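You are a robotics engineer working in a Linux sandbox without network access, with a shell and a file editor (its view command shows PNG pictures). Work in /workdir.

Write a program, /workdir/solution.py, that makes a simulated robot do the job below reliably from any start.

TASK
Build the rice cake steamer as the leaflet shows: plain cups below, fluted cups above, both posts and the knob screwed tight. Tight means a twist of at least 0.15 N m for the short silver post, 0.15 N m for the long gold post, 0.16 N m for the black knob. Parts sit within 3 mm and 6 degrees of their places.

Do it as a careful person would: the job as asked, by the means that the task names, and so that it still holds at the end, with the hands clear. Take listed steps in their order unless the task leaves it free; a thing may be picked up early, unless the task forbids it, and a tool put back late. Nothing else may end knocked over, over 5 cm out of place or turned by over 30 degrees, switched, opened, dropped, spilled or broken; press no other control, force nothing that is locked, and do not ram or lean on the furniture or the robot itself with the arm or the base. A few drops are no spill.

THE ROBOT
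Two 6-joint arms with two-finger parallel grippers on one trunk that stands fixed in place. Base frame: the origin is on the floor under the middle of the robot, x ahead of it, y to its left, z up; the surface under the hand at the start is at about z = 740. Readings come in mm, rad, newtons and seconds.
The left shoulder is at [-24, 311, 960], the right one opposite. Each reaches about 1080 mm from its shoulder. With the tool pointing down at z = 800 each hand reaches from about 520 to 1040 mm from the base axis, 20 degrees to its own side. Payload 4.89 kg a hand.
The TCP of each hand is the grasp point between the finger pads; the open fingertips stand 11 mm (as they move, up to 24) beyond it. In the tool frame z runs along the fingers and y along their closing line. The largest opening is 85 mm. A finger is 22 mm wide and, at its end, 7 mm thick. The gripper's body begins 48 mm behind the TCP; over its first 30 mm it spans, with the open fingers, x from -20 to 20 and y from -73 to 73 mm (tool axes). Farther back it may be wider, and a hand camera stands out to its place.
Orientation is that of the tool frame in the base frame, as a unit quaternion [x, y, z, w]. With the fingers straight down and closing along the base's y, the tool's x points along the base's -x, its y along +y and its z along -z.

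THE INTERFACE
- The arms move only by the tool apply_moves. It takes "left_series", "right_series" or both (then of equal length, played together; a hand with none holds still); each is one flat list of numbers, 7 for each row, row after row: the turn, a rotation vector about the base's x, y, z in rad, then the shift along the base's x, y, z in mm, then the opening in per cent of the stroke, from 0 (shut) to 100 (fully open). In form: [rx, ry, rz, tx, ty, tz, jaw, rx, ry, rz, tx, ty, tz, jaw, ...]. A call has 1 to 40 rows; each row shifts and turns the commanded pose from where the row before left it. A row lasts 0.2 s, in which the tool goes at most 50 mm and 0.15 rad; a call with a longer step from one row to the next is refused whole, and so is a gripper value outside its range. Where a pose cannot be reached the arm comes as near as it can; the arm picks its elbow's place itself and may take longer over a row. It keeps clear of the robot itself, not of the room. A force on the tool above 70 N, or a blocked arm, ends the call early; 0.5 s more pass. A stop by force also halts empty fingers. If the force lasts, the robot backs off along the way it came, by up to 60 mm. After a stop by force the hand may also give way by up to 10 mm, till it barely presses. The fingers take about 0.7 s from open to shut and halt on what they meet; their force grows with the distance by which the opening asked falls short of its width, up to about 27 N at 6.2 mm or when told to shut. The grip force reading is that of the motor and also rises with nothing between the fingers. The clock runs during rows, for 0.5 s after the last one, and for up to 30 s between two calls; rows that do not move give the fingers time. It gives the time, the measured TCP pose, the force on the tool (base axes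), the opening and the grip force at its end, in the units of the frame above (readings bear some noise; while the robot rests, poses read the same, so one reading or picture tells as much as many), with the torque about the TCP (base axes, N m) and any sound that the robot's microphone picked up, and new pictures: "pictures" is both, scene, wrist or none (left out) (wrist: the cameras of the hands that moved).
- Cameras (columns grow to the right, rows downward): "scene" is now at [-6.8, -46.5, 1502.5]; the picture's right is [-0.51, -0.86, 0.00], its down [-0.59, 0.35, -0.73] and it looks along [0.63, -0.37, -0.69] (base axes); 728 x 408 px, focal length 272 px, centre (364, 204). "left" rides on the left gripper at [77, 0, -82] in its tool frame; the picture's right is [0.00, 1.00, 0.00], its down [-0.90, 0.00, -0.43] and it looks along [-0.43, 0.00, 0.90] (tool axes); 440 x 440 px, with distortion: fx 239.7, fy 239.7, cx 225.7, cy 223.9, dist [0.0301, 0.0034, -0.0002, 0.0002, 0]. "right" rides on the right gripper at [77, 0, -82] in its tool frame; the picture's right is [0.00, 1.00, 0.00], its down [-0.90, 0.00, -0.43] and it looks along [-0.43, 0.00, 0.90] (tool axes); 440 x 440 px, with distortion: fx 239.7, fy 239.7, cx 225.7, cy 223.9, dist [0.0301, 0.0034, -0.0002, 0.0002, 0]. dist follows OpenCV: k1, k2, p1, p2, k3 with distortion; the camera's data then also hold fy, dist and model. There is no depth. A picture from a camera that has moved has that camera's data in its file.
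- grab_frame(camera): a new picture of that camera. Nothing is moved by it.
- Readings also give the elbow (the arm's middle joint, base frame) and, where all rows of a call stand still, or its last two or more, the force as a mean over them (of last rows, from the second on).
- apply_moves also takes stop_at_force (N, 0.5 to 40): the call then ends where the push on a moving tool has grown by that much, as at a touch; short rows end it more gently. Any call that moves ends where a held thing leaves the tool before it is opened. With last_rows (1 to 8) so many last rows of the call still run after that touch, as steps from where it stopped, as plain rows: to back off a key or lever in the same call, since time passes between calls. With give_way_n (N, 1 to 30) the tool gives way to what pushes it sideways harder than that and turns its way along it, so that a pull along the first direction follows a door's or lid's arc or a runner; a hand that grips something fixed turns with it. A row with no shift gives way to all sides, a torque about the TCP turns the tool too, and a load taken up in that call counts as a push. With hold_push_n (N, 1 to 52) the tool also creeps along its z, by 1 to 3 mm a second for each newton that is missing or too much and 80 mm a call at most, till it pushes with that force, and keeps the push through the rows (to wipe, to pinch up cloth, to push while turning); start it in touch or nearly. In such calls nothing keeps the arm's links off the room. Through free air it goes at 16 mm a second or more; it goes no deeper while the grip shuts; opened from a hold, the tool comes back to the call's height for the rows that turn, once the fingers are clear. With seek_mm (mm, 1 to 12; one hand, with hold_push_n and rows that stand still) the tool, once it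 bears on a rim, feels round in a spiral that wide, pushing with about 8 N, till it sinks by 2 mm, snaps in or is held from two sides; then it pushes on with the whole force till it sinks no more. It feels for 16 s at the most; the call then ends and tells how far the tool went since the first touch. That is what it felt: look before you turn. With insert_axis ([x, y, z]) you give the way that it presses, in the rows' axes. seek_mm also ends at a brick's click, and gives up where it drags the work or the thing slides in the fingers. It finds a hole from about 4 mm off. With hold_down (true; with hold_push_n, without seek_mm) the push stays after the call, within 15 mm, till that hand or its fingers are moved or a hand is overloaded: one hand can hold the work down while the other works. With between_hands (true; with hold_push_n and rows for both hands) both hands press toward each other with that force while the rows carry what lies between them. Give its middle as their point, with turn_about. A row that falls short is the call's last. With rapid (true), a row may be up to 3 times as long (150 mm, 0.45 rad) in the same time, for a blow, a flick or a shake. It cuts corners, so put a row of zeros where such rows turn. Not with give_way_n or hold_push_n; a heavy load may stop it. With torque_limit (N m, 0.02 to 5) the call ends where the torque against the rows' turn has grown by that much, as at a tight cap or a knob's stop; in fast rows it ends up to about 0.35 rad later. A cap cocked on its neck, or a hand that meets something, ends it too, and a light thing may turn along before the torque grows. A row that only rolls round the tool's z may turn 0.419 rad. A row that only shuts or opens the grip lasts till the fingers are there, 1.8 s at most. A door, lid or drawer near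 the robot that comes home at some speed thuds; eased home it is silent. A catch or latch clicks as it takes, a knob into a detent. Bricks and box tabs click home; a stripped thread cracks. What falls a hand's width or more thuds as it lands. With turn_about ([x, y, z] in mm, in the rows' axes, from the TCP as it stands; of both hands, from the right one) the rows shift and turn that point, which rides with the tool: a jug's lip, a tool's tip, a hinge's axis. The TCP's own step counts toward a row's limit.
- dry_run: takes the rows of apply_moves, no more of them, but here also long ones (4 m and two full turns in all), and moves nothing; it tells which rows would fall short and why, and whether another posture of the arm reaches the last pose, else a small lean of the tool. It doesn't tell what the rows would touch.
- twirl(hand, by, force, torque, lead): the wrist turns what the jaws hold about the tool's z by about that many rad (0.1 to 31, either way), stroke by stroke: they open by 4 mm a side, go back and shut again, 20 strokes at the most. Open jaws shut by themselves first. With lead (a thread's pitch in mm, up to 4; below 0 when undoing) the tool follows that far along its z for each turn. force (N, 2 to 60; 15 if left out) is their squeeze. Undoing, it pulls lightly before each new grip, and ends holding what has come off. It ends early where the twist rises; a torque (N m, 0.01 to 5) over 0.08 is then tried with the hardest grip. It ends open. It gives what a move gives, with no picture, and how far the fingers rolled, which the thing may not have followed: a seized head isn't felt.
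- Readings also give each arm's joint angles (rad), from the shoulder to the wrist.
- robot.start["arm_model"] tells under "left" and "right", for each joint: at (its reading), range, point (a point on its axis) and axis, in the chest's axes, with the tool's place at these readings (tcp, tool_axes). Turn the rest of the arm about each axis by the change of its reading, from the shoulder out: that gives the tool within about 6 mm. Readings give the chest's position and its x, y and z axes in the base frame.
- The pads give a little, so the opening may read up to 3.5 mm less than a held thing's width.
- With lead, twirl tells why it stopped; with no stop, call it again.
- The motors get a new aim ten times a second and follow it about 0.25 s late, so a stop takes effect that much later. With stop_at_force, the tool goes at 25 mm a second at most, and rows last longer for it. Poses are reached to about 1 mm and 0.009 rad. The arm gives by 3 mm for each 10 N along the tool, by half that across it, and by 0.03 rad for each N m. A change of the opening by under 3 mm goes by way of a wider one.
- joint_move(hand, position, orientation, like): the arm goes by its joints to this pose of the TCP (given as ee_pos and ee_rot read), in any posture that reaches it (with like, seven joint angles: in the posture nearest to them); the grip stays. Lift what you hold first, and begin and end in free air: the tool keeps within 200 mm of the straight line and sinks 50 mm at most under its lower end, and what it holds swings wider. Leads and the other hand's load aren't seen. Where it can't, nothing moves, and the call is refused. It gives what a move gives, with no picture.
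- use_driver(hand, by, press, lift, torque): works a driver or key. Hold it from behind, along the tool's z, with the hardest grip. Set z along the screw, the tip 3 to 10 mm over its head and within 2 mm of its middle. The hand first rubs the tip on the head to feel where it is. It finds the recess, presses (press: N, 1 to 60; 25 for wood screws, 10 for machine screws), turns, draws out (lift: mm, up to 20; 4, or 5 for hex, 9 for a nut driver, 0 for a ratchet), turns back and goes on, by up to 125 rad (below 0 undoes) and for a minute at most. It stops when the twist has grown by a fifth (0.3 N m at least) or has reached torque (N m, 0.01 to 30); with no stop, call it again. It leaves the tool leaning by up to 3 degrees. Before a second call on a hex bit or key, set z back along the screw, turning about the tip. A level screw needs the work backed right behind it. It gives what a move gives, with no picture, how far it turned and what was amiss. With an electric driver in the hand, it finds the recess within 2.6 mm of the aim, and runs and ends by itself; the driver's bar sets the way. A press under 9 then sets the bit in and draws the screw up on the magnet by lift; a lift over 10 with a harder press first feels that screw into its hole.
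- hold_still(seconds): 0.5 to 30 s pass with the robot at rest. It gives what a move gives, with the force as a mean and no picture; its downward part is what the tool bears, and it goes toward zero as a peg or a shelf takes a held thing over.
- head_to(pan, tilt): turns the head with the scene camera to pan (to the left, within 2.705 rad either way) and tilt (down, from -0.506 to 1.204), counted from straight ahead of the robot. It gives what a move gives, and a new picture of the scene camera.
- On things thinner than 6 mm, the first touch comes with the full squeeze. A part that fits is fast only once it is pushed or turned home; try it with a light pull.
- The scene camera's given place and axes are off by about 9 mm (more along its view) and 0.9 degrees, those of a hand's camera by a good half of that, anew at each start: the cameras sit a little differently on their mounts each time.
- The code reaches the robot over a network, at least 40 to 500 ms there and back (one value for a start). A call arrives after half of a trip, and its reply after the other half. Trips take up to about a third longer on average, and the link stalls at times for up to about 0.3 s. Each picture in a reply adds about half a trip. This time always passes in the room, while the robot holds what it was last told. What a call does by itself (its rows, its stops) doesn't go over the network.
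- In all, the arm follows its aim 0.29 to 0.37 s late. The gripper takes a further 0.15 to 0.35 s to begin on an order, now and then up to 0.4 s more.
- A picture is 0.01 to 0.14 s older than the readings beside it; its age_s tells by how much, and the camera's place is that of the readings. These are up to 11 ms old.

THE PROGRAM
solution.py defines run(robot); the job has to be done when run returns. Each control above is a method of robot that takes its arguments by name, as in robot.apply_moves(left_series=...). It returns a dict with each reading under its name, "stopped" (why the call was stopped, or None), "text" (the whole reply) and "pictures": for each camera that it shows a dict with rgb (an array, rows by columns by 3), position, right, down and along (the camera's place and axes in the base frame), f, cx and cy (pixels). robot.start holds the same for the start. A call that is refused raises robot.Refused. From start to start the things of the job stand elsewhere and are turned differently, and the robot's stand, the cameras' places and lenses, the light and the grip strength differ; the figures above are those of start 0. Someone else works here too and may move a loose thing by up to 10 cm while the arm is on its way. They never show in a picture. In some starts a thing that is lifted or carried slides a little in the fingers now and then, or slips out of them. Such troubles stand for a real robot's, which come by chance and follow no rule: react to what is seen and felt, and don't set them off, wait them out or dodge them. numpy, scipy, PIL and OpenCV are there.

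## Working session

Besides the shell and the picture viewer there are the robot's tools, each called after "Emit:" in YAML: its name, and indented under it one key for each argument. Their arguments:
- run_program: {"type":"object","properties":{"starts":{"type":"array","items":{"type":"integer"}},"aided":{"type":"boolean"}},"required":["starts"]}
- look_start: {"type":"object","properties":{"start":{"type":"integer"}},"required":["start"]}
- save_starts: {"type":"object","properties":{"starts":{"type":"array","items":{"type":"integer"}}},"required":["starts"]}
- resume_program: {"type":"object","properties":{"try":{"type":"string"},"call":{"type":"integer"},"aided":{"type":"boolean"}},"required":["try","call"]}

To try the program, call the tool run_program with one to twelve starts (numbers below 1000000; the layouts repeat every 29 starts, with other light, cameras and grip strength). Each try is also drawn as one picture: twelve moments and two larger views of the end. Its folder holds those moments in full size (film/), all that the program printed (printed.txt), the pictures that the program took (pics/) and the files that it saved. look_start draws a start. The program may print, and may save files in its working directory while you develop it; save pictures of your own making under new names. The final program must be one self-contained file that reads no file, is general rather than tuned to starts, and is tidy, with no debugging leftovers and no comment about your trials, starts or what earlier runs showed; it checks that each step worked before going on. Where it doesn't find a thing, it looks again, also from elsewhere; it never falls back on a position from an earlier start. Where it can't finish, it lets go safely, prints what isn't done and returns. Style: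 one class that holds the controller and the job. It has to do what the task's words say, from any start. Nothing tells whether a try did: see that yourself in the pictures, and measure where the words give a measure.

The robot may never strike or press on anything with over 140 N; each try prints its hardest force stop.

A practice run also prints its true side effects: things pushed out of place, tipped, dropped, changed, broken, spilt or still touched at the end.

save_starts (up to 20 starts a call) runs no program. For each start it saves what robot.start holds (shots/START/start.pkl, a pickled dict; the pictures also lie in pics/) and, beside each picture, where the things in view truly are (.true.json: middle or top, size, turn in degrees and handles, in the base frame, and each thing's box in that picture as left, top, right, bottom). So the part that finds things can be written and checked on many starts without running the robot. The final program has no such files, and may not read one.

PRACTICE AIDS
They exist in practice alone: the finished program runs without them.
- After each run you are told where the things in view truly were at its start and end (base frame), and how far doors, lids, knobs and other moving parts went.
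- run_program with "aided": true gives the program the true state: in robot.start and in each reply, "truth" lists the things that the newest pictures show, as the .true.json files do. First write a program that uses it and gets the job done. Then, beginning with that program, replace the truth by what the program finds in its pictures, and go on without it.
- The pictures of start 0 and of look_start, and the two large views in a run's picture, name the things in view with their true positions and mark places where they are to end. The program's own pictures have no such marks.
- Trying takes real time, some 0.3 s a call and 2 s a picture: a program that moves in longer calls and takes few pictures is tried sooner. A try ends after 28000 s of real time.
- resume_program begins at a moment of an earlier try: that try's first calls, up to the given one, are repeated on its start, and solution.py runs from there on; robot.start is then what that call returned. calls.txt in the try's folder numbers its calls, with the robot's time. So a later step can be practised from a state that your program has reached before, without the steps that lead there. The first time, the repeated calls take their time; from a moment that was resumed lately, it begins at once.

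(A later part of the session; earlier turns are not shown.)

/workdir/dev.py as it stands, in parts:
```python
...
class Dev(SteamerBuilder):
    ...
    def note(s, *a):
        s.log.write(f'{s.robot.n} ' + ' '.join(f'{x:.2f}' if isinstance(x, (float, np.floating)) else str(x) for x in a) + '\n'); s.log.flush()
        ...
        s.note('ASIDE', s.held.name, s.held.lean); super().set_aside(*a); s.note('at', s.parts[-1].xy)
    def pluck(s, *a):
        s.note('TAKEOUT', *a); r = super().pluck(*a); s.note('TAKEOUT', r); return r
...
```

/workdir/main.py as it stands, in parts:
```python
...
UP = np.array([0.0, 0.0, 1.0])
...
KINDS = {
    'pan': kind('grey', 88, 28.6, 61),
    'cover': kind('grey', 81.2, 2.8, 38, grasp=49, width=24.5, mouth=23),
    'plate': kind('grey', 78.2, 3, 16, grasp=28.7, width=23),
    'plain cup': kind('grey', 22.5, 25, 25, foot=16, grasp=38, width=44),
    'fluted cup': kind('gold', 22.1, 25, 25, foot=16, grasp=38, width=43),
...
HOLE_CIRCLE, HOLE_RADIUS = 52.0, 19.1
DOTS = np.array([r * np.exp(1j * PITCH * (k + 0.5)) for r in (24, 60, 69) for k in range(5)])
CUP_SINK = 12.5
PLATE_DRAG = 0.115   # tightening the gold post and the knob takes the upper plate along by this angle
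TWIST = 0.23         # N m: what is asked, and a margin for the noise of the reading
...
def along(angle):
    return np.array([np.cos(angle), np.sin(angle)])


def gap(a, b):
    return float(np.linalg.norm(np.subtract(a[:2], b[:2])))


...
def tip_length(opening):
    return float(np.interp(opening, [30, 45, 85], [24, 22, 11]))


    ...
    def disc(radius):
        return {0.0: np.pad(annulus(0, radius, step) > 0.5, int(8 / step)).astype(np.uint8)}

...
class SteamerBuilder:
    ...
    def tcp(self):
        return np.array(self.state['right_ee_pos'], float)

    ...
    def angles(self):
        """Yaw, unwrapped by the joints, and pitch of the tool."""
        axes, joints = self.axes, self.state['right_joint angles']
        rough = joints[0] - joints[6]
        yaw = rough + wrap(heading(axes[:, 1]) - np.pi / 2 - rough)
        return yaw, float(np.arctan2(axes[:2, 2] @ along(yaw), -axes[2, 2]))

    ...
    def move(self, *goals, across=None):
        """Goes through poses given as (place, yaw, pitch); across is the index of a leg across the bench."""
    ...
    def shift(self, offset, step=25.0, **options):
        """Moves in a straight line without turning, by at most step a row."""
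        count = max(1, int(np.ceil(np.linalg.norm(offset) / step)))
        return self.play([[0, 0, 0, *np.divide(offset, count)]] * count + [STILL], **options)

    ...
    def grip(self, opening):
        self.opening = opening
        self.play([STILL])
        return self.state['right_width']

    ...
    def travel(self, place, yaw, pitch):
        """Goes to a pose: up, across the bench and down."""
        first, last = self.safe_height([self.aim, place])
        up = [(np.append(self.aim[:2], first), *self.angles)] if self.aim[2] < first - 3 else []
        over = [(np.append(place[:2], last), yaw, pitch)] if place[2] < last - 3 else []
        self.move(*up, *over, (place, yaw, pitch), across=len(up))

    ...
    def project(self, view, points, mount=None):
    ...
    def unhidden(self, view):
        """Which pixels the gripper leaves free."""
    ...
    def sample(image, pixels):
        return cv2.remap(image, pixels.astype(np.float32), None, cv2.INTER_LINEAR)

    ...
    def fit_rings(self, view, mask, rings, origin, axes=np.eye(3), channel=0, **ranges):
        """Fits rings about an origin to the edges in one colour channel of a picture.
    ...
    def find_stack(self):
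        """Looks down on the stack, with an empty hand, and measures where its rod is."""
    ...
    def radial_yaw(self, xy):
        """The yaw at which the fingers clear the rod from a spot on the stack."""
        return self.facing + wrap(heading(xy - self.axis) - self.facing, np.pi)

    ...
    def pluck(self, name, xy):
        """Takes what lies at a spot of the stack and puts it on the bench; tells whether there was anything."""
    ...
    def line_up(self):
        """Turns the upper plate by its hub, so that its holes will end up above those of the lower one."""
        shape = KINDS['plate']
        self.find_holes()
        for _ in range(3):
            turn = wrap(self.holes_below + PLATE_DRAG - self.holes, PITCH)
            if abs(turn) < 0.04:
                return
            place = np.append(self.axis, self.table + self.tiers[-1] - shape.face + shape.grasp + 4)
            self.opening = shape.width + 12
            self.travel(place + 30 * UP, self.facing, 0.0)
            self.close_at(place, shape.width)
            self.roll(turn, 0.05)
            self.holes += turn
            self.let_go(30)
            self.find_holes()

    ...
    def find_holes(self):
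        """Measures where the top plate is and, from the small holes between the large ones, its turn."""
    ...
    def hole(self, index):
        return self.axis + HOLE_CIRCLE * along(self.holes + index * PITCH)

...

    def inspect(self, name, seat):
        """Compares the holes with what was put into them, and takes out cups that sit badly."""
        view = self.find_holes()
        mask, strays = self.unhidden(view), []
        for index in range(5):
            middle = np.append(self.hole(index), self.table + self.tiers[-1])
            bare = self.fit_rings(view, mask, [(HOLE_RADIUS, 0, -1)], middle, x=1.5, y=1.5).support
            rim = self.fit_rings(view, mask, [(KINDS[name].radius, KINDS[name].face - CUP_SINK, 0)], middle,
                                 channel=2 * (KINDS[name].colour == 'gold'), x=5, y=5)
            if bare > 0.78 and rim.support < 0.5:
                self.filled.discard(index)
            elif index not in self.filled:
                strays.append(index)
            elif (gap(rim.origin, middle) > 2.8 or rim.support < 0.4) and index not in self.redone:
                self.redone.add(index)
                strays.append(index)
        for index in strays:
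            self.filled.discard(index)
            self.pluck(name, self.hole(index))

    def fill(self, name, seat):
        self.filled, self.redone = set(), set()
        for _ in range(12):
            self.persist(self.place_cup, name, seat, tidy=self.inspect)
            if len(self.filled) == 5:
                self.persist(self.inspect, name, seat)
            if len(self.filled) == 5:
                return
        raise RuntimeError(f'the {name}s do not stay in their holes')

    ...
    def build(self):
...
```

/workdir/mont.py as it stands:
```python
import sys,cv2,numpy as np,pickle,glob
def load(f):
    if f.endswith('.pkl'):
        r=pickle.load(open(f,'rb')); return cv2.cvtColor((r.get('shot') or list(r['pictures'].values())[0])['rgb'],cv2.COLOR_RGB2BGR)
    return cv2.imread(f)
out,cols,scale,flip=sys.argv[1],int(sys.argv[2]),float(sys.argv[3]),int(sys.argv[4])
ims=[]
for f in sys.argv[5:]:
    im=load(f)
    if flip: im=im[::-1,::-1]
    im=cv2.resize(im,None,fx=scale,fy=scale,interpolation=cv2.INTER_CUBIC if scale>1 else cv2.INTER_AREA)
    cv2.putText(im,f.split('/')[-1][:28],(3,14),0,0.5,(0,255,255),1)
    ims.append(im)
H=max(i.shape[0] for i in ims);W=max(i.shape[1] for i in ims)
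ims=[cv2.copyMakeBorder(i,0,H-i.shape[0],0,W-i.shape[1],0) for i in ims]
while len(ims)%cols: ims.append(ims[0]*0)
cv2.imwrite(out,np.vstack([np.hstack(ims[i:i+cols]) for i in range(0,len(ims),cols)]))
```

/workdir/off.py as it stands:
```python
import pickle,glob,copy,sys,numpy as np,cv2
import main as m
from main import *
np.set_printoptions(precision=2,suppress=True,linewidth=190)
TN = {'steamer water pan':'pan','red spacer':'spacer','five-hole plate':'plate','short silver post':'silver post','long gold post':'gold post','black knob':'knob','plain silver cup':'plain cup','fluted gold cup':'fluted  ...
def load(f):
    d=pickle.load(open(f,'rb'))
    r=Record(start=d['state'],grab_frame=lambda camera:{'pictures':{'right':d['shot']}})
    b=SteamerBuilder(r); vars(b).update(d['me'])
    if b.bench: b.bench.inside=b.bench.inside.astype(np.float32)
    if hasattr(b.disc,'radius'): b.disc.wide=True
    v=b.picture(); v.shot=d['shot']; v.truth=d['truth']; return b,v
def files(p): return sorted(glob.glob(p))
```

```bash
cd /workdir && python verify.py runs/028_start* && python show.py runs/028_start{21,3,10,8} | cut -c1-2600; for d in runs/028_start*; do grep -h "fit bring_over" $d/log.txt | awk '{if(m==""||$4<m)m=$4; if($6>x)x=$6} END{printf "%s/%s ", m, x}'; done
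```

```text
028_start0 10 cups off<= 0.8 dz -2.0 0.0 tilt<= 3.0 pan(770,0)spac(760,0)plat(780,0)silv(819,0)plat(830,0)gold(874,0)cove(879,0)knob(910,0)
028_start1 10 cups off<= 0.9 dz -2.0 0.0 tilt<= 2.0 pan(770,0)spac(760,0)plat(780,0)silv(819,0)plat(830,0)gold(874,0)cove(879,0)knob(910,0)
028_start10 10 cups off<= 1.0 dz -2.0 0.0 tilt<= 1.0 pan(770,0)spac(760,0)plat(780,0)silv(819,0)plat(830,0)cove(879,0)
028_start12 10 cups off<= 1.4 dz -2.0 0.0 tilt<= 3.0 pan(770,0)spac(760,0)plat(780,0)silv(819,0)plat(830,0)gold(874,0)cove(879,0)knob(910,0)
028_start21 10 cups off<= 0.9 dz -2.0 0.0 tilt<= 1.0 pan(770,0)spac(760,0)plat(780,0)silv(819,0)plat(830,0)gold(874,0)cove(879,0)knob(910,0)
028_start27 10 cups off<= 1.1 dz -2.0 0.0 tilt<= 1.0 pan(770,0)spac(760,0)plat(780,0)silv(819,0)plat(830,0)cove(879,0)
028_start3 10 cups off<= 1.0 dz -2.0 0.0 tilt<= 2.0 pan(770,0)spac(760,0)plat(780,0)silv(819,0)plat(830,0)gold(874,0)cove(879,0)
028_start8 10 cups off<= 1.2 dz -2.0 0.0 tilt<= 2.0 pan(770,0)spac(760,0)plat(780,0)silv(819,0)plat(830,0)cove(879,0)
== runs/028_start21
23 calib True 740.76 [0.6 3.1 0.6] [-18.4   2.8   5.7] | 23 chart 19 | 36 lower spacer -0.20 | 51 lower plate 0.10 | 64 fit check_hold 0.77 d 3.55 grow 0.00 silver post tilt 0.71 true 0.19 | 66 lower silver post 8.90 | #68 seek [-1.0, -1.0, -9.0] | 101 TIGHT silver post 25.54 z -1.36 [-1, 4, 11, 12, 15, 16, 13, 10, 10, 19, 20, 23] | 105 fit find_stack 1.00 d 2.51 grow 0.14 err [0.9 0.3] | 132 lower plain cup 1.80 | 181 fit check_hold 0.87 d 1.39 grow 0.00 plain cup tilt 4.67 true 3.85 | 181 WITHDRAW | 183 ASIDE plain cup -0.00 | 188 at [ 648. -368.] | #227 t=440.8 move<travel rows=12  p=[884q7=0.431 ['stopped in row 9 (right hand): the held thing left the tool; the commanded pose is now the measured one'] | 227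 WITHDRAW | 231 FALLEN plate heaped 0.98 0.00 [ 942.5 -328.7] true [946.0, -328.0, 748.0] 0 | 233 FALLEN plate heaped 0.99 0.00 [ 946.5 -326.8] true [946.0, -328.0, 748.0] 0 | 244 fit check_hold 0.81 d 5.39 grow 0.00 plate tilt 1.28 true 0.25 | 244 WITHDRAW | 246 ASIDE plate 0.00 | 251 at [ 868. -180.] | 265 lower plate 28.90 | #267 seek [-0.2, 1.3, -29.0] | 271 holes -1.51 -0.32 | 282 lower gold post 8.00 | 325 TIGHT gold post 25.99 z -1.96 [4, 7, 8, 11, 10, 9, 16, 14, 17, 15, 20, 18, 22, 21, 16, 11, 16, 20, 18, 14, 28] | 329 holes -9.71 -0.61 | 338 fit check_hold 0.67 d 4.35 grow 0.00 fluted cup tilt 2.08 true 0.31 | 418 WITHDRAW | #420 t=794.9 shift<withdraw rows=12  p=[q7=-0.059 ['stopped in row 1 (right hand): the held thing left the tool; the commanded pose is now the measured one'] | 422 FALLEN cover heaped 0.99 0.00 [ 621.4 -636.3] true [620.0, -637.0, 759.0] 0 | 435 lower cover -0.10 | 450 lower knob 5.20 | 497 TIGHT knob 38.35 z -3.16 [6, 8, 9, 7, 12, 10, 11, 10, 17, 14, 10, 15, 15, 17, 15, 20, 27] | 499 WITHDRAW
  end #503 t=958.7 move<trav
== runs/028_start3
23 calib True 740.35 [-0.8 -4.6  4.7] [-0.1  7.7 -3.1] | 23 chart 19 | 36 lower spacer 37.81 | 38 lower spacer -0.19 | 54 lower plate 0.00 | 70 lower silver post -0.20 | 117 TIGHT silver post 26.22 z -4.45 [5, 4, 8, 9, 11, 16, 16, 22, 21, 19, 18, 9, 12, 9, 12, 10, 12, 4, 20, 4, 11, 18, 24] | 121 fit find_stack 1.00 d 4.13 grow 0.40 err [-0.6  0.1] | 121 holes -3.03 -0.61 | 181 lower plain cup 2.80 | 204 TAKEOUT plain cup [ 781.5 -527.7] | 208 ASIDE plain cup 0.00 | 213 at [ 788. -320.] | 213 TAKEOUT True | 227 lower plain cup -1.30 | 244 lower plate 0.10 | 248 holes -9.81 0.22 | 268 lower gold post -0.19 | 302 TIGHT gold post 25.66 z -1.75 [1, 4, 7, 14, 22, 16, 13, 12, 16, 18, 21, 19, 23] | 306 holes -4.63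 -0.35 | 334 lower fluted cup 1.60 | 355 fit find_stack 1.00 d 2.79 grow 0.40 err [-1.   1.3] | 380 fit check_hold 0.71 d 3.69 grow 0.00 fluted cup tilt 0.88 true 0.76 | 382 lower fluted cup 1.30 | 401 lower cover -0.11 | 417 lower knob -0.29 | 457 TIGHT knob 38.13 z -0.35 [2, 3, 10, 8, 8, 9, 7, 9, 14, 13, 23] | 459 WITHDRAW
  end #463 t=1030.2 move<tra
== runs/028_start10
23 calib True 739.96 [ 4.  -2.4  0.2] [  3.    7.3 -14.8] | 23 chart 19 | 37 lower spacer 52.40 | 39 lower spacer 0.00 | 55 lower plate 13.89 | #57 seek [2.3, -1.4, 0.0] | 73 lower silver post 9.00 | #75 seek [-1.3, -1.6, -9.1] | 104 TIGHT silver post 25.41 z -0.06 [0, 2, 6, 11, 14, 20, 22, 28] | 108 fit find_stack 1.00 d 2.74 grow 0.22 err [0.7 0.3] | 108 holes -3.71 -0.65 | 136 lower plain cup 1.50 | 198 ASIDE plate -0.21 | 203 at [ 876. -236.] | 215 lower plate 0.10 | 231 lower gold post 7.69 | 264 TIGHT gold post 25.48 z -0.56 [1, 5, 11, 8, 13, 13, 14, 21, 18, 22, 24] | 268 holes -4.29 -0.40 | 293 fit check_hold 0.65 d 4.05 grow 0.00 fluted cup tilt 3.59 true 0.06 | 345 lower fluted cup 2.40 | 346 fit check_hold 0.65 d 5.91 grow 0.00 fluted cup tilt 4.07 true 0.53 | 346 WITHDRAW | 348 ASIDE fluted cup -0.00 | 353 at [ 652. -480.] | 370 fit check_hold 0.59 d 4.32 grow 0.00 fluted cup tilt 2.34 true 0.05 | 387 lower cover 27.30 | 389 lower cover -0.10 | 405 lower knob -0.30 | 451 TIGHT knob 38.35 z 0.64 [4, 6, 10, 8, 8, 8, 10, 12, 11, 18, 14, 16, 15, 21, 18, 22, 26] | 453 WITHDRAW | 458 fit find_stack 0.94 d 2.77 grow 0.24 err [-1.  0.]
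  end #457 t=1054.6 move<tra
== runs/028_start8
23 calib True 739.98 [-3.3 -0.3 -5.2] [ 6.   1.  -1.5] | 23 chart 19 | 36 lower spacer -0.00 | 52 lower plate 0.20 | 65 fit check_hold 0.66 d 5.11 grow 0.00 silver post tilt 0.59 true 0.25 | 65 WITHDRAW | 67 ASIDE silver post -0.00 | 72 at [ 800. -320.] | 83 fit check_hold 0.81 d 3.94 grow 0.00 silver post tilt 0.68 true 0.11 | 85 lower silver post 8.60 | 87 lower silver post 0.00 | 122 TIGHT silver post 25.70 z -2.68 [0, 7, 7, 11, 16, 9, 12, 10, 11, 13, 14, 19, 22, 24] | 126 holes 9.59 0.00 | 154 lower plain cup -1.30 | 170 lower plain cup 1.50 | 206 TAKEOUT plain cup [ 824.8 -481.5] | 210 ASIDE plain cup 0.00 | 215 at [ 796. -312.] | 215 TAKEOUT True | 215 TAKEOUT plain cup [ 781.1 -524.2] | 219 ASIDE plain cup 0.00 | 224 at [ 716. -288.] | 224 TAKEOUT True | 270 lower plate -0.10 | 286 lower gold post -0.10 | 318 TIGHT gold post 25.48 z -0.58 [5, 7, 8, 10, 8, 14, 14, 22, 18, 18, 24] | 322 holes -4.20 -0.30 | 349 lower fluted cup 1.30 | 359 fit measure 0.11 d 4.97 grow 1.01 | 359 measure fluted cup [ 434.1 -617.8] NONE [487.0, -582.0, 753.0] | 375 lower fluted cup -1.71 | 388 fit check_hold 0.69 d 2.29 grow 0.00 fluted cup tilt 5.51 true 6.91 | 388 WITHDRAW | 390 ASIDE fluted cup -0.00 | 395 at [ 664. -352.] | 446 lower cover 0.40 | 450 fit find_stack 1.00 d 2.12 grow 0.49 err [-0.6 -0.8] | 461 lower knob 5.10 | 512 TIGHT knob 38.90 z -4.28 [4, 3, 1, 4, 7, 9, 6, 11, 11, 9, 12, 13, 18, 12, 12, 10, 13, 4, 21, 19, 24] | 514 WITHDRAW | 519 fit find_stack 0.99 d 2.13 grow 0.48 err [-0.6  0.4]
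  end #518 t=1101.8 move<tra
0.90/1.55 0.83/1.39 0.85/1.98 0.90/1.02 0.85/1.26 0.85/1.18 0.82/1.56 0.79/1.62 
```

```bash
cd /workdir && cat > rel.py <<'E'
from off import *
def yaws(d):
    ax=d['me']['axis']
    if ax is None: return None
    T=[t for t in d['truth'] if t['name'] in TN and gap(t['centre'],ax)<15]
    g=lambda n,z:next((t['yaw'] for t in T if TN[t['name']]==n and abs(t['centre'][2]-z)<4),np.nan)
    return g('pan',770),g('plate',780),g('silver post',819),g('plate',830)
w=lambda a,p=72:(a+p/2)%p-p/2
for run in sys.argv[1:]:
    L=open(run+'/log.txt').read().split('\n')
    tg=[l for l in L if 'TIGHT gold' in l]
    if not tg: continue
    n=int(tg[-1].split()[0]); rows=[]
    for f in files(run+'/v*.pkl'):
        k=int(f.split('/v')[-1][:4]); d=pickle.load(open(f,'rb')); y=yaws(d)
        if y and not np.isnan(y[1]) and not np.isnan(y[3]): rows.append((k,*y))
    rows=np.array(rows); a=rows[rows[:,0]<n]; b=rows[rows[:,0]>n]
    if not len(a) or not len(b): continue
    a,b,c=a[-1],b[0],rows[-1]
    print(run[5:].ljust(12),'rel before',w(a[4]-a[2]),'after',w(b[4]-b[2]),'end',w(c[4]-c[2]),'| moved pan,low,post,up',w(b[1:]-a[1:],360),'knob',w(c[1:]-b[1:],360),'steps',tg[-1].count(','))
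E
python rel.py runs/018_start* runs/021_start* runs/023_start* runs/027_start* runs/028_start*
```

```text
018_start1   rel before 2.0 after -2.0 end -4.0 | moved pan,low,post,up [-2. -2. -5. -6.] knob [-1. -1. -2. -3.] steps 11
018_start10  rel before 3.0 after 0.0 end -3.0 | moved pan,low,post,up [-2. -2. -3. -5.] knob [-5. -5. -7. -8.] steps 9
018_start3   rel before -7.0 after -12.0 end -15.0 | moved pan,low,post,up [-1. -1. -4. -6.] knob [-4. -4. -6. -7.] steps 15
018_start4   rel before 3.0 after 0.0 end -7.0 | moved pan,low,post,up [-1. -1. -3. -4.] knob [-1. -1. -7. -8.] steps 6
021_start19  rel before 6.0 after -3.0 end -4.0 | moved pan,low,post,up [ -1.  -1.  -8. -10.] knob [-2. -3. -4. -4.] steps 15
021_start20  rel before 7.0 after 2.0 end -2.0 | moved pan,low,post,up [-1.  0. -4. -5.] knob [-1. -2. -4. -6.] steps 9
021_start5   rel before 6.0 after 5.0 end 3.0 | moved pan,low,post,up [-1. -2. -2. -3.] knob [-3. -2. -4. -4.] steps 8
021_start6   rel before 6.0 after 1.0 end -2.0 | moved pan,low,post,up [-2. -1. -5. -6.] knob [ -6.  -7.  -9. -10.] steps 8
021_start7   rel before 6.0 after 2.0 end 0.0 | moved pan,low,post,up [-1. -1. -3. -5.] knob [-1. -1. -3. -3.] steps 12
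021_start9   rel before 6.0 after 2.0 end -1.0 | moved pan,low,post,up [-2. -3. -6. -7.] knob [-5. -5. -7. -8.] steps 12
023_start14  rel before 7.0 after 2.0 end -3.0 | moved pan,low,post,up [-2. -1. -5. -6.] knob [ 1.  0. -3. -5.] steps 9
023_start15  rel before 7.0 after 3.0 end 1.0 | moved pan,low,post,up [-1. -1. -3. -5.] knob [-3. -3. -5. -5.] steps 10
023_start16  rel before 6.0 after 2.0 end -1.0 | moved pan,low,post,up [ 0. -1. -4. -5.] knob [-1. -1. -3. -4.] steps 9
023_start17  rel before 6.0 after 1.0 end -3.0 | moved pan,low,post,up [ 0. -1. -5. -6.] knob [-2. -1. -4. -5.] steps 9
023_start18  rel before 7.0 after 3.0 end 0.0 | moved pan,low,post,up [-1.  0. -3. -4.] knob [-1. -2. -4. -5.] steps 9
023_start22  rel before 6.0 after 1.0 end -2.0 | moved pan,low,post,up [-1. -2. -4. -7.] knob [-3. -3. -5. -6.] steps 14
023_start23  rel before 7.0 after 4.0 end 3.0 | moved pan,low,post,up [-1. -1. -2. -4.] knob [ 0.  0. -1. -1.] steps 8
023_start24  rel before 7.0 after -1.0 end -3.0 | moved pan,low,post,up [-1.  0. -5. -8.] knob [-3. -3. -5. -5.] steps 12
023_start25  rel before 6.0 after 2.0 end -2.0 | moved pan,low,post,up [-1. -1. -4. -5.] knob [-3. -3. -6. -7.] steps 8
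027_start11  rel before 6.0 after 1.0 end -2.0 | moved pan,low,post,up [ 0.  0. -3. -5.] knob [-3. -3. -5. -6.] steps 10
027_start13  rel before 7.0 after 4.0 end -1.0 | moved pan,low,post,up [ 0.  0. -2. -3.] knob [-2. -2. -5. -7.] steps 9
027_start26  rel before 4.0 after 3.0 end 1.0 | moved pan,low,post,up [ 0. -1. -1. -2.] knob [ 0.  0. -1. -2.] steps 7
027_start4   rel before 7.0 after 3.0 end 0.0 | moved pan,low,post,up [-1. -1. -3. -5.] knob [ 0.  0. -2. -3.] steps 11
028_start0   rel before 6.0 after 3.0 end 2.0 | moved pan,low,post,up [-1. -1. -3. -4.] knob [-1. -1. -2. -2.] steps 9
028_start1   rel before 6.0 after 0.0 end -1.0 | moved pan,low,post,up [-3. -3. -7. -9.] knob [-2. -2. -3. -3.] steps 12
028_start10  rel before 7.0 after 4.0 end 1.0 | moved pan,low,post,up [-1. -1. -3. -4.] knob [ 1.  0. -2. -3.] steps 10
028_start12  rel before 6.0 after 3.0 end 0.0 | moved pan,low,post,up [ 0. -1. -2. -4.] knob [-5. -5. -7. -8.] steps 13
028_start21  rel before 5.0 after -4.0 end -6.0 | moved pan,low,post,up [  0.  -1.  -6. -10.] knob [-1.  0. -2. -2.] steps 20
028_start27  rel before 6.0 after 2.0 end -1.0 | moved pan,low,post,up [ 0. -1. -4. -5.] knob [-1. -1. -3. -4.] steps 9
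028_start3   rel before 7.0 after 3.0 end 2.0 | moved pan,low,post,up [ 0. -1. -3. -5.] knob [-5. -5. -5. -6.] steps 12
028_start8   rel before 6.0 after 3.0 end -1.0 | moved pan,low,post,up [ 0. -1. -2. -4.] knob [-4. -3. -6. -7.] steps 10
```

```bash
cd /workdir && sed -i 's/^PLATE_DRAG = 0.115   #/PLATE_DRAG = 0.13    #/; s/if abs(turn) < 0.04:/if abs(turn) < 0.03:/' main.py && grep -n "PLATE_DRAG =" main.py && for r in 028_start8:206 028_start3:204; do d=${r%:*}; n=${r#*:}; grep "^$n fit" runs/$d/log.txt | cut -c1-60 | tr '\n' '|'; echo; python - <<E
from off import *
d=pickle.load(open('runs/$d/v0${n}_find_stack.pkl','rb'))
print(d['me']['axis'],[(TN[t['name']][:7],t['centre'],t['tilt']) for t in d['truth'] if t['name'] in TN and gap(t['centre'],d['me']['axis'])<80])
E
done; python mont.py k.png 2 1.8 0 runs/028_start8/v0206_find_stack.pkl runs/028_start3/v0204_find_stack.pkl
```

```text
56:PLATE_DRAG = 0.13    # tightening the gold post and the knob takes the upper plate along by this angle
206 fit find_stack 1.00 d 0.30 grow 0.59 err [0.5 0.2]|206 fit inspect 0.65 d 1.47 grow 0.00|206 fit inspect 0.61 d 3.10 grow 0.00|206 fit inspect 0.56 d 2.99 grow 0.00|206 fit inspect 0.60 d 0.69 grow 0.00|206 fit inspect 0.53 d 0.66 grow 0.00|206 fit inspect 0.75 d 1.23 grow 0.00|206 fit inspect 0.51 d 0.28 grow 0.00|206 fit inspect 0.69 d 2.10 grow 0.00|206 fit inspect 0.72 d 2.17 grow 0.00|206 fit inspect 0.54 d 4.99 grow 0.00|
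[ 773.85 -472.72] [('pan', [773.0, -473.0, 770.0], 0), ('spacer', [773.0, -473.0, 760.0], 0), ('plain c', [727.0, -496.0, 775.0], 0), ('plain c', [780.0, -525.0, 775.0], 1), ('plain c', [737.0, -436.0, 775.0], 0), ('plain c', [798.0, -427.0, 774.0], 0), ('plain c', [824.0, -482.0, 775.0], 0), ('plate', [773.0, -473.0, 780.0], 0), ('silver ', [773.0, -473.0, 819.0], 0)]
204 fit find_stack 1.00 d 1.40 grow 0.32 err [-0.2  0.2]|204 fit inspect 0.61 d 1.71 grow 0.00|204 fit inspect 0.64 d 2.63 grow 0.00|204 fit inspect 0.69 d 3.28 grow 0.00|204 fit inspect 0.74 d 0.65 grow 0.00|204 fit inspect 0.65 d 1.66 grow 0.00|204 fit inspect 0.96 d 0.52 grow 0.00|204 fit inspect 0.68 d 2.14 grow 0.00|204 fit inspect 0.85 d 0.65 grow 0.00|204 fit inspect 0.68 d 1.05 grow 0.00|204 fit inspect 0.51 d 4.25 grow 0.00|
[ 765.22 -478.98] [('pan', [764.0, -479.0, 770.0], 0), ('spacer', [764.0, -479.0, 760.0], 0), ('plain c', [723.0, -510.0, 775.0], 0), ('plain c', [722.0, -449.0, 775.0], 0), ('plain c', [782.0, -527.0, 775.0], 0), ('plain c', [816.0, -477.0, 775.0], 0), ('plain c', [779.0, -428.0, 775.0], 0), ('plate', [765.0, -478.0, 780.0], 0), ('silver ', [764.0, -479.0, 819.0], 0)]
```

View /workdir/k.png

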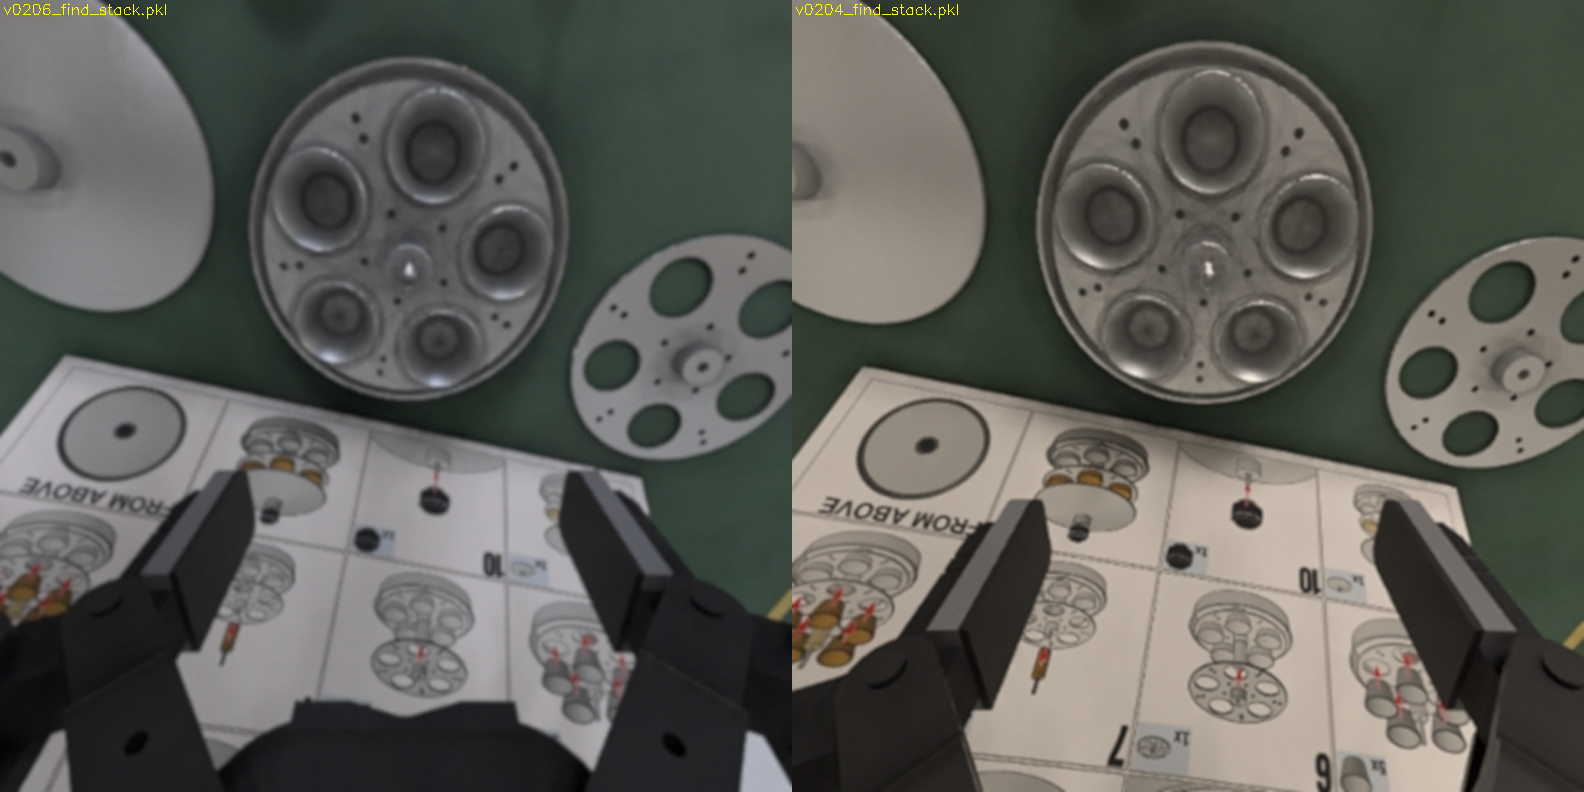

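```bash
cd /workdir && cat > insp.py <<'E'
from off import *
from multiprocessing import Pool
def one(f):
    d=pickle.load(open(f,'rb')); me=d['me']
    if not me['tiers'] or me['held'] is not None or me['rod_top'] not in (111,170) or me['disc'].radius==81.2: return []
    if len(me['tiers'])==2 and me['rod_top']==111: return []
    b,v=load(f)
    if abs(b.tcp[2]-b.table-b.disc.face-170)>10: return []
    b.travel=lambda *a:None; b.picture=lambda:v
    try: b.find_holes()
    except Exception: return []
    name='plain cup' if len(b.tiers)==1 else 'fluted cup'; z=774 if len(b.tiers)==1 else 824
    out=[]; mask=b.unhidden(v)
    for i in range(5):
        mid=np.append(b.hole(i),b.table+b.tiers[-1])
        T=[t for t in v.truth if TN.get(t['name'])==name and gap(t['centre'],mid)<35 and t['centre'][2]>760]
        if not T: st='empty' if i not in b.filled else 'unk'
        elif len(T)==1 and gap(T[0]['centre'],mid)<3.5 and abs(T[0]['centre'][2]-z)<2 and T[0]['tilt']<6: st='seated'
        else: st='bad'
        out.append(dict(f=f,i=i,name=name,st=st,T=[(round(gap(t['centre'],mid)),t['centre'][2]-z,t['tilt']) for t in T],mid=mid,far=along(b.facing)@(mid[:2]-b.axis)))
    return [(b.mount,b.table,out)]
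if __name__=='__main__':
    fs=files('runs/02[4-8]_start*/v*_find_stack.pkl')
    with Pool(4) as p: R=sum(p.map(one,fs,8),[])
    pickle.dump(R,open('insp.pkl','wb'))
    import collections; print(len(fs),len(R),collections.Counter((o['name'],o['st']) for r in R for o in r[2]))
E
nproc; time python insp.py
```

```text
2
749 426 Counter({('plain cup', 'seated'): 650, ('fluted cup', 'seated'): 521, ('plain cup', 'empty'): 471, ('fluted cup', 'empty'): 408, ('plain cup', 'bad'): 44, ('fluted cup', 'bad'): 36})
real	0m49.835s
user	1m11.785s
sys	0m5.989s
```

```bash
cd /workdir && cat > insp2.py <<'E'
from off import *
from multiprocessing import Pool
def one(r):
    b,v=load(r[2][0]['f']); mask=b.unhidden(v); out=[]
    for o in r[2]:
        name,mid=o['name'],o['mid']; S=KINDS[name]; ch=2*(S.colour=='gold')
        bare=b.fit_rings(v,mask,[(HOLE_RADIUS,0,-1)],mid,x=1.5,y=1.5).support
        rim=b.fit_rings(v,mask,[(S.radius,S.face-CUP_SINK,0)],mid,channel=ch,x=5,y=5)
        # polar patch on the plate's level
        rr=np.arange(0,30,0.5); a=np.arange(48)*2*np.pi/48
        g=lambda z:b.sample(v.rgb,b.project(v,mid+np.stack([rr[:,None]*np.cos(a),rr[:,None]*np.sin(a),np.full((60,48),z)],-1)))
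        out.append(dict(o,bare=bare,rs=rim.support,rd=gap(rim.origin,mid),p0=g(0),p1=g(12.5),p2=g(-11.5)))
    return out
if __name__=='__main__':
    R=pickle.load(open('insp.pkl','rb'))
    with Pool(2) as p: O=sum(p.map(one,R,8),[])
    pickle.dump(O,open('insp2.pkl','wb'))
    for name in ('plain cup','fluted cup'):
        for st in ('empty','seated','bad'):
            A=np.array([(o['bare'],o['rs'],o['rd']) for o in O if o['name']==name and o['st']==st])
            e=(A[:,0]>0.78)&(A[:,1]<0.5); s=~e&((A[:,2]>2.8)|(A[:,1]<0.4))
            print(name,st,len(A),'called empty',e.sum(),'stray',s.sum(),'bare',np.percentile(A[:,0],[0,1,50,99,100]),'rs',np.percentile(A[:,1],[0,1,50,99,100]),'rd',np.percentile(A[:,2],[50,95,100]))
E
time python insp2.py
```

```text
plain cup empty 471 called empty 467 stray 4 bare [0.68 0.98 1.   1.   1.  ] rs [0.21 0.28 0.33 0.43 0.53] rd [3.99 5.74 8.15]
plain cup seated 650 called empty 0 stray 11 bare [0.25 0.44 0.58 0.78 0.82] rs [0.46 0.54 0.75 0.97 1.  ] rd [0.76 1.89 5.23]
plain cup bad 44 called empty 1 stray 18 bare [0.31 0.31 0.62 0.83 0.85] rs [0.31 0.31 0.58 0.84 0.86] rd [2.53 6.16 6.31]
fluted cup empty 408 called empty 406 stray 2 bare [0.81 0.85 0.97 1.   1.  ] rs [0.29 0.29 0.36 0.44 0.5 ] rd [3.08 5.12 6.33]
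fluted cup seated 521 called empty 0 stray 0 bare [0.43 0.45 0.58 0.71 0.74] rs [0.43 0.47 0.64 0.77 0.79] rd [1.01 1.65 2.42]
fluted cup bad 36 called empty 2 stray 19 bare [0.17 0.22 0.56 0.83 0.83] rs [0.39 0.4  0.56 0.72 0.72] rd [2.85 5.61 7.61]
real	3m30.201s
user	4m53.732s
sys	0m1.446s
```

```bash
cd /workdir && python - <<'E'
from off import *
O=pickle.load(open('insp2.pkl','rb'))
for name in ('plain cup','fluted cup'):
    for st in ('empty','seated'):
        print(name,st,np.percentile([o['bare']-o['rs'] for o in O if o['name']==name and o['st']==st],[0,0.5,1,5,50,95,99,99.5,100]))
seen=set()
for o in O:
    if o['st']=='bad' and len(o['T'])==1 and o['T'][0][0]<14:
        print(o['name'][0],o['T'],f"{o['bare']:.2f} {o['rs']:.2f} {o['rd']:.1f}",end=' | ')
print()
for o in O:
    if o['st']=='seated' and o['rd']>2.5: print(o['f'][5:22],round(o['far']),f"{o['bare']:.2f} {o['rs']:.2f} {o['rd']:.1f}",end=' | ')
E
```

```text
plain cup empty [0.22 0.37 0.55 0.61 0.67 0.71 0.72 0.72 0.79]
plain cup seated [-0.49 -0.43 -0.41 -0.35 -0.17  0.06  0.11  0.14  0.18]
fluted cup empty [0.38 0.39 0.45 0.53 0.61 0.67 0.69 0.71 0.71]
fluted cup seated [-0.29 -0.25 -0.23 -0.18 -0.06  0.08  0.14  0.16  0.18]
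p [(1, 0.0, 7)] 0.53 0.64 1.0 | p [(0, 7.0, 27)] 0.56 0.56 1.9 | f [(1, 7.0, 27)] 0.42 0.62 2.0 | p [(1, 8.0, 34)] 0.35 0.57 6.2 | p [(1, 7.0, 27)] 0.44 0.72 2.5 | p [(2, 0.0, 8)] 0.44 0.62 1.3 | f [(1, 2.0, 7)] 0.61 0.71 2.8 | f [(13, 14.0, 0)] 0.67 0.58 1.5 | f [(1, -1.0, 6)] 0.53 0.51 2.5 | f [(3, 14.0, 102)] 0.17 0.47 3.6 | f [(4, 13.0, 81)] 0.38 0.56 4.6 | p [(0, 1.0, 13)] 0.54 0.42 4.8 | p [(1, -1.0, 6)] 0.32 0.33 5.1 | p [(1, 1.0, 12)] 0.40 0.47 1.8 | f [(1, 0.0, 6)] 0.57 0.58 1.9 | f [(0, 7.0, 32)] 0.33 0.68 1.0 | f [(1, 1.0, 11)] 0.60 0.53 1.7 | f [(6, 14.0, 105)] 0.32 0.51 4.9 | f [(6, 14.0, 105)] 0.33 0.56 4.8 | f [(6, 14.0, 105)] 0.35 0.58 4.7 | p [(1, 0.0, 11)] 0.81 0.72 1.7 | p [(0, 0.0, 7)] 0.58 0.58 3.1 | f [(1, 8.0, 36)] 0.40 0.51 1.9 | f [(0, 7.0, 30)] 0.33 0.62 3.3 | f [(1, 0.0, 10)] 0.61 0.64 2.8 | f [(1, 0.0, 10)] 0.56 0.61 2.6 | f [(1, 0.0, 9)] 0.60 0.57 2.9 | f [(1, 0.0, 9)] 0.65 0.51 0.9 | f [(1, 0.0, 9)] 0.62 0.65 2.7 | f [(1, 7.0, 29)] 0.36 0.61 2.7 | f [(0, 7.0, 27)] 0.44 0.68 3.6 | p [(1, 7.0, 29)] 0.50 0.67 0.9 | p [(0, 7.0, 29)] 0.46 0.56 2.2 | p [(1, 0.0, 6)] 0.65 0.72 0.8 | p [(1, 0.0, 6)] 0.64 0.69 0.9 | p [(2, 0.0, 10)] 0.69 0.67 2.8 | p [(2, 0.0, 10)] 0.69 0.61 2.5 | p [(2, 0.0, 9)] 0.71 0.65 2.4 | p [(1, 0.0, 9)] 0.67 0.62 2.4 | p [(2, 0.0, 9)] 0.71 0.64 2.3 | p [(1, 0.0, 6)] 0.57 0.69 0.9 | p [(1, 0.0, 6)] 0.61 0.75 0.5 | p [(2, 7.0, 30)] 0.40 0.69 2.3 | p [(1, 0.0, 6)] 0.53 0.69 0.7 | p [(1, 7.0, 24)] 0.44 0.86 3.7 | p [(1, 0.0, 6)] 0.62 0.75 0.6 | p [(2, 1.0, 13)] 0.65 0.72 0.7 | p [(2, 1.0, 13)] 0.44 0.72 3.7 | p [(1, 7.0, 27)] 0.56 0.82 5.8 | f [(1, 8.0, 35)] 0.53 0.61 3.4 | 
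025_start13/v0266 33 0.65 0.56 4.8 | 026_start13/v0237 28 0.57 0.58 5.2 | 026_start13/v0271 -49 0.56 0.58 3.6 | 026_start13/v0271 28 0.67 0.58 4.7 | 028_start3/v0137_ 43 0.67 0.60 2.6 | 028_start3/v0170_ 43 0.61 0.65 2.7 | 028_start3/v0188_ 43 0.61 0.62 2.7 | 028_start3/v0188_ 41 0.65 0.56 4.3 | 028_start3/v0204_ 43 0.61 0.64 2.6 | 028_start3/v0204_ 41 0.68 0.51 4.3 | 028_start3/v0231_ 44 0.58 0.62 2.6 | 028_start3/v0233_ 44 0.62 0.57 3.3 | 028_start3/v0233_ 40 0.54 0.51 4.3 | 028_start8/v0175_ 48 0.61 0.51 3.1 | 028_start8/v0206_ 48 0.65 0.61 3.1 | 028_start8/v0206_ 33 0.72 0.54 5.0 | 
```

```bash
cd /workdir && cp main.py main_v5.py && python - <<'E'
s=open('main.py').read()
def rep(a,b):
    global s
    assert s.count(a)==1,(s.count(a),a)
    s=s.replace(a,b)
a=s.index("    def inspect(self"); b=s.index("    def fill(self")
s=s[:a]+'''    def press_home(self, xy):
        """Presses lightly on the rim of a cup, which levels it; tells how far above its place the rim was felt."""
        self.opening = 35
        place = np.append(xy, self.table + self.tiers[-1] + CUP_RIM + tip_length(self.opening))
        self.travel(place + 36 * UP, self.radial_yaw(xy), 0.0)
        self.shift(place - 8 * UP - self.aim, 2, stop_at_force=3)
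        height = self.tcp[2] - place[2]
        self.shift(UP * 12, 6)
        return height

    def inspect(self, name, seat):
        """Feels which holes have a cup in them, and takes out cups that sit badly."""
        self.find_holes()
        self.filled = set()
        for index in range(5):
            height = self.press_home(self.hole(index))
            if height > 3:
                self.pluck(name, self.hole(index))
            elif height > -5.5:
                self.filled.add(index)

'''+s[b:]
rep("CUP_SINK = 12.5\n","CUP_RIM = 12.5       # above the plate\n")
open('main.py','w').write(s)
d=open('dev.py').read()
d=d.replace("    def pluck(s, *a):","    def press_home(s, xy):\n        r = super().press_home(xy); s.note('press', r); return r\n    def pluck(s, *a):")
open('dev.py','w').write(d)
E
cat > exp6.py <<'E'

class Exp(Dev):
    rng = np.random.default_rng(3)
    def cups(s, tag):
        s.find_stack()
        T = [t for t in s.robot.truth if 'cup' in t['name'] and gap(t['centre'], s.axis) < 75 and t['centre'][2] > 745 + s.tiers[-1] - 15]
        s.note('CUPS', tag, [(min(range(5), key=lambda i: gap(s.hole(i), t['centre'])), int(t['centre'][2]), t['tilt']) for t in T], 'pan', s.axis)
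    def let_go(s, rise):
        if s.held and 'cup' in s.held.name and gap(s.tcp, s.axis) < 60 and s.tilting:
            a = s.rng.uniform(0, 7); m = np.radians(s.rng.choice([0, 8, 11, 14, 18]))
            s.state = s.robot.apply_moves(right_series=[float(v) for v in [*(m / 3 * along(a)), 0, 0, 0, 0.4, 0] * 3], turn_about=[0, 0, -25.0])
            s.held = None; s.grip(60); s.aim = s.tcp; s.shift(UP * 40, 8); s.move((s.tcp + 20 * UP, s.angles[0], 0.0)); return
        super().let_go(rise)
    def check_hold(s, view, seated=False):
        if not seated: super().check_hold(view)
    def inspect(s, *a):
        s.tilting = False; s.cups('before'); super().inspect(*a); s.cups('after')
    def fill(s, name, seat):
        s.tilting = True; super().fill(name, seat)
        if name == 'fluted cup': raise LookupError('done')
def run(robot):
    d = Exp(robot)
    try: d.build()
    except Exception: print(traceback.format_exc()[-900:])
E
cat main.py dev.py exp6.py > solution.py && python -c "import solution"
```

```text
(no output)
```

Emit:
run_program:
  starts: [12,27,3]
  aided: true

```text
start 12: the program ran to its end; ended at 785 s after 406 calls; force stops 0; side effects: none; picture: runs/029_start12/film.png
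truly, at the start (base frame, mm): steamer water pan middle [731.0, -521.0, 770.0], turned -134.0 degrees; red spacer middle [549.0, -423.0, 752.0], turned -172.0 degrees; five-hole plate middle [898.0, -382.0, 748.0], turned -135.0 degrees; plain silver cup middle [687.0, -266.0, 753.0], turned 142.0 degrees; plain silver cup middle [469.0, -454.0, 753.0], turned 139.0 degrees; plain silver cup middle [383.0, -564.0, 753.0], turned -129.0 degrees; plain silver cup middle [324.0, -707.0, 753.0], turned -8.0 degrees; plain silver cup middle [285.0, -636.0, 753.0], turned 47.0 degrees; five-hole plate middle [849.0, -191.0, 748.0], turned -110.0 degrees; fluted gold cup middle [641.0, -423.0, 753.0], turned 137.0 degrees; fluted gold cup middle [569.0, -489.0, 753.0], turned 156.0 degrees; fluted gold cup middle [506.0, -554.0, 753.0], turned 158.0 degrees; fluted gold cup middle [449.0, -620.0, 753.0], turned 167.0 degrees; fluted gold cup middle [402.0, -767.0, 753.0], turned -162.0 degrees; cone drip cover middle [579.0, -683.0, 759.0], turned 132.0 degrees; short silver post middle [746.0, -312.0, 771.0], turned 155.0 degrees
truly, at the end (base frame, mm): steamer water pan middle [731.0, -519.0, 770.0], turned -139.0 degrees; red spacer middle [731.0, -519.0, 760.0], turned -147.0 degrees; five-hole plate middle [731.0, -519.0, 830.0], turned -114.0 degrees; plain silver cup middle [680.0, -530.0, 773.0], turned -168.0 degrees; plain silver cup middle [705.0, -474.0, 773.0], turned -30.0 degrees; five-hole plate middle [731.0, -519.0, 780.0], turned -114.0 degrees; fluted gold cup middle [680.0, -530.0, 825.0], turned -175.0 degrees; fluted gold cup middle [725.0, -571.0, 823.0], turned 84.0 degrees; fluted gold cup middle [778.0, -540.0, 823.0], turned -174.0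 degrees; fluted gold cup middle [765.0, -480.0, 825.0], turned -110.0 degrees; fluted gold cup middle [704.0, -474.0, 825.0], turned 173.0 degrees; cone drip cover middle [579.0, -683.0, 759.0], turned 132.0 degrees; short silver post middle [731.0, -519.0, 819.0], turned 122.0 degrees; long gold post middle [731.0, -519.0, 874.0], turned -163.0 degrees; black knob middle [583.0, -393.0, 752.0], turned 44.0 degrees; leaflet middle [902.0, -653.0, 873.0], turned -135.0 degrees
truly, parts that move: mailer left inner wall turns from 90 (shut) to 0 (open) degrees: -0 at the start, -0 to -0 on the way, -0 at the end
Given up: done. Not done: fluted cup, cover, knob.

start 27: the program ran to its end; ended at 879 s after 393 calls; force stops 0; side effects: none; picture: runs/029_start27/film.png
truly, at the start (base frame, mm): steamer water pan middle [773.0, -469.0, 770.0], turned -134.0 degrees; red spacer middle [699.0, -310.0, 752.0], turned -109.0 degrees; five-hole plate middle [933.0, -346.0, 748.0], turned -135.0 degrees; plain silver cup middle [575.0, -353.0, 753.0], turned 50.0 degrees; plain silver cup middle [530.0, -410.0, 753.0], turned 147.0 degrees; plain silver cup middle [488.0, -480.0, 753.0], turned 137.0 degrees; plain silver cup middle [412.0, -518.0, 753.0], turned 24.0 degrees; plain silver cup middle [360.0, -685.0, 753.0], turned -4.0 degrees; five-hole plate middle [837.0, -174.0, 748.0], turned 141.0 degrees; fluted gold cup middle [654.0, -378.0, 753.0], turned 46.0 degrees; fluted gold cup middle [584.0, -491.0, 753.0], turned -12.0 degrees; fluted gold cup middle [476.0, -562.0, 753.0], turned 136.0 degrees; fluted gold cup middle [425.0, -631.0, 753.0], turned 131.0 degrees; fluted gold cup middle [489.0, -727.0, 753.0], turned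 34.0 degrees; cone drip cover middle [626.0, -633.0, 759.0], turned 135.0 degrees; short silver post middle [736.0, -280.0, 771.0], turned 46.0 degrees
truly, at the end (base frame, mm): steamer water pan middle [772.0, -468.0, 770.0], turned -134.0 degrees; five-hole plate middle [773.0, -467.0, 830.0], turned -144.0 degrees; plain silver cup middle [724.0, -448.0, 774.0], turned 34.0 degrees; plain silver cup middle [738.0, -507.0, 774.0], turned -164.0 degrees; plain silver cup middle [799.0, -512.0, 775.0], turned 109.0 degrees; plain silver cup middle [776.0, -416.0, 773.0], turned -65.0 degrees; five-hole plate middle [771.0, -467.0, 780.0], turned 139.0 degrees; fluted gold cup middle [724.0, -451.0, 825.0], turned 59.0 degrees; fluted gold cup middle [741.0, -509.0, 825.0], turned 76.0 degrees; fluted gold cup middle [803.0, -509.0, 826.0], turned 112.0 degrees; fluted gold cup middle [822.0, -451.0, 825.0], turned -179.0 degrees; fluted gold cup middle [773.0, -415.0, 823.0], turned -30.0 degrees; cone drip cover middle [626.0, -633.0, 759.0], turned 135.0 degrees; short silver post middle [772.0, -468.0, 819.0], turned 32.0 degrees; long gold post middle [772.0, -468.0, 874.0], turned -145.0 degrees; black knob middle [681.0, -231.0, 752.0], turned -44.0 degrees
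Given up: done. Not done: fluted cup, cover, knob.

start 3: the program ran to its end; ended at 808 s after 366 calls; force stops 0; side effects: none; picture: runs/029_start3/film.png
truly, at the start (base frame, mm): steamer water pan middle [772.0, -481.0, 770.0], turned -144.0 degrees; red spacer middle [694.0, -376.0, 752.0], turned 13.0 degrees; five-hole plate middle [933.0, -346.0, 748.0], turned -135.0 degrees; plain silver cup middle [571.0, -365.0, 753.0], turned 121.0 degrees; plain silver cup middle [720.0, -326.0, 753.0], turned -130.0 degrees; plain silver cup middle [469.0, -467.0, 753.0], turned 24.0 degrees; plain silver cup middle [367.0, -490.0, 753.0], turned 110.0 degrees; plain silver cup middle [346.0, -600.0, 753.0], turned 75.0 degrees; five-hole plate middle [866.0, -129.0, 748.0], turned 59.0 degrees; fluted gold cup middle [676.0, -268.0, 753.0], turned 19.0 degrees; fluted gold cup middle [609.0, -437.0, 753.0], turned 153.0 degrees; fluted gold cup middle [434.0, -714.0, 753.0], turned 12.0 degrees; fluted gold cup middle [480.0, -576.0, 753.0], turned -140.0 degrees; fluted gold cup middle [530.0, -749.0, 753.0], turned -58.0 degrees; cone drip cover middle [626.0, -633.0, 759.0], turned 135.0 degrees; short silver post middle [750.0, -218.0, 771.0], turned -72.0 degrees
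truly, at the end (base frame, mm): steamer water pan middle [772.0, -487.0, 770.0], turned -148.0 degrees; red spacer middle [772.0, -488.0, 760.0], turned 55.0 degrees; five-hole plate middle [771.0, -488.0, 830.0], turned -157.0 degrees; plain silver cup middle [730.0, -518.0, 775.0], turned -131.0 degrees; plain silver cup middle [730.0, -457.0, 775.0], turned -135.0 degrees; plain silver cup middle [788.0, -537.0, 775.0], turned -28.0 degrees; plain silver cup middle [788.0, -438.0, 773.0], turned 42.0 degrees; five-hole plate middle [772.0, -487.0, 780.0], turned 54.0 degrees; fluted gold cup middle [676.0, -268.0, 753.0], turned 19.0 degrees; fluted gold cup middle [609.0, -437.0, 753.0], turned 153.0 degrees; fluted gold cup middle [782.0, -437.0, 826.0], turned -58.0 degrees; fluted gold cup middle [823.0, -483.0, 824.0], turned -79.0 degrees; fluted gold cup middle [530.0, -749.0, 753.0], turned -58.0 degrees; cone drip cover middle [626.0, -633.0, 759.0], turned 135.0 degrees; short silver post middle [772.0, -487.0, 819.0], turned -91.0 degrees; long gold post middle [772.0, -487.0, 874.0], turned -144.0 degrees
Setback: row 1 steps farther than a row can; nothing moved.
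Setback: row 1 steps farther than a row can; nothing moved.
Setback: row 1 steps farther than a row can; nothing moved.
Setback: row 1 steps farther than a row can; nothing moved.
Setback: row 1 steps farther than a row can; nothing moved.
Setback: row 1 steps farther than a row can; nothing moved.
Given up: the setbacks do not end. Not done: fluted cup, cover, knob.
```

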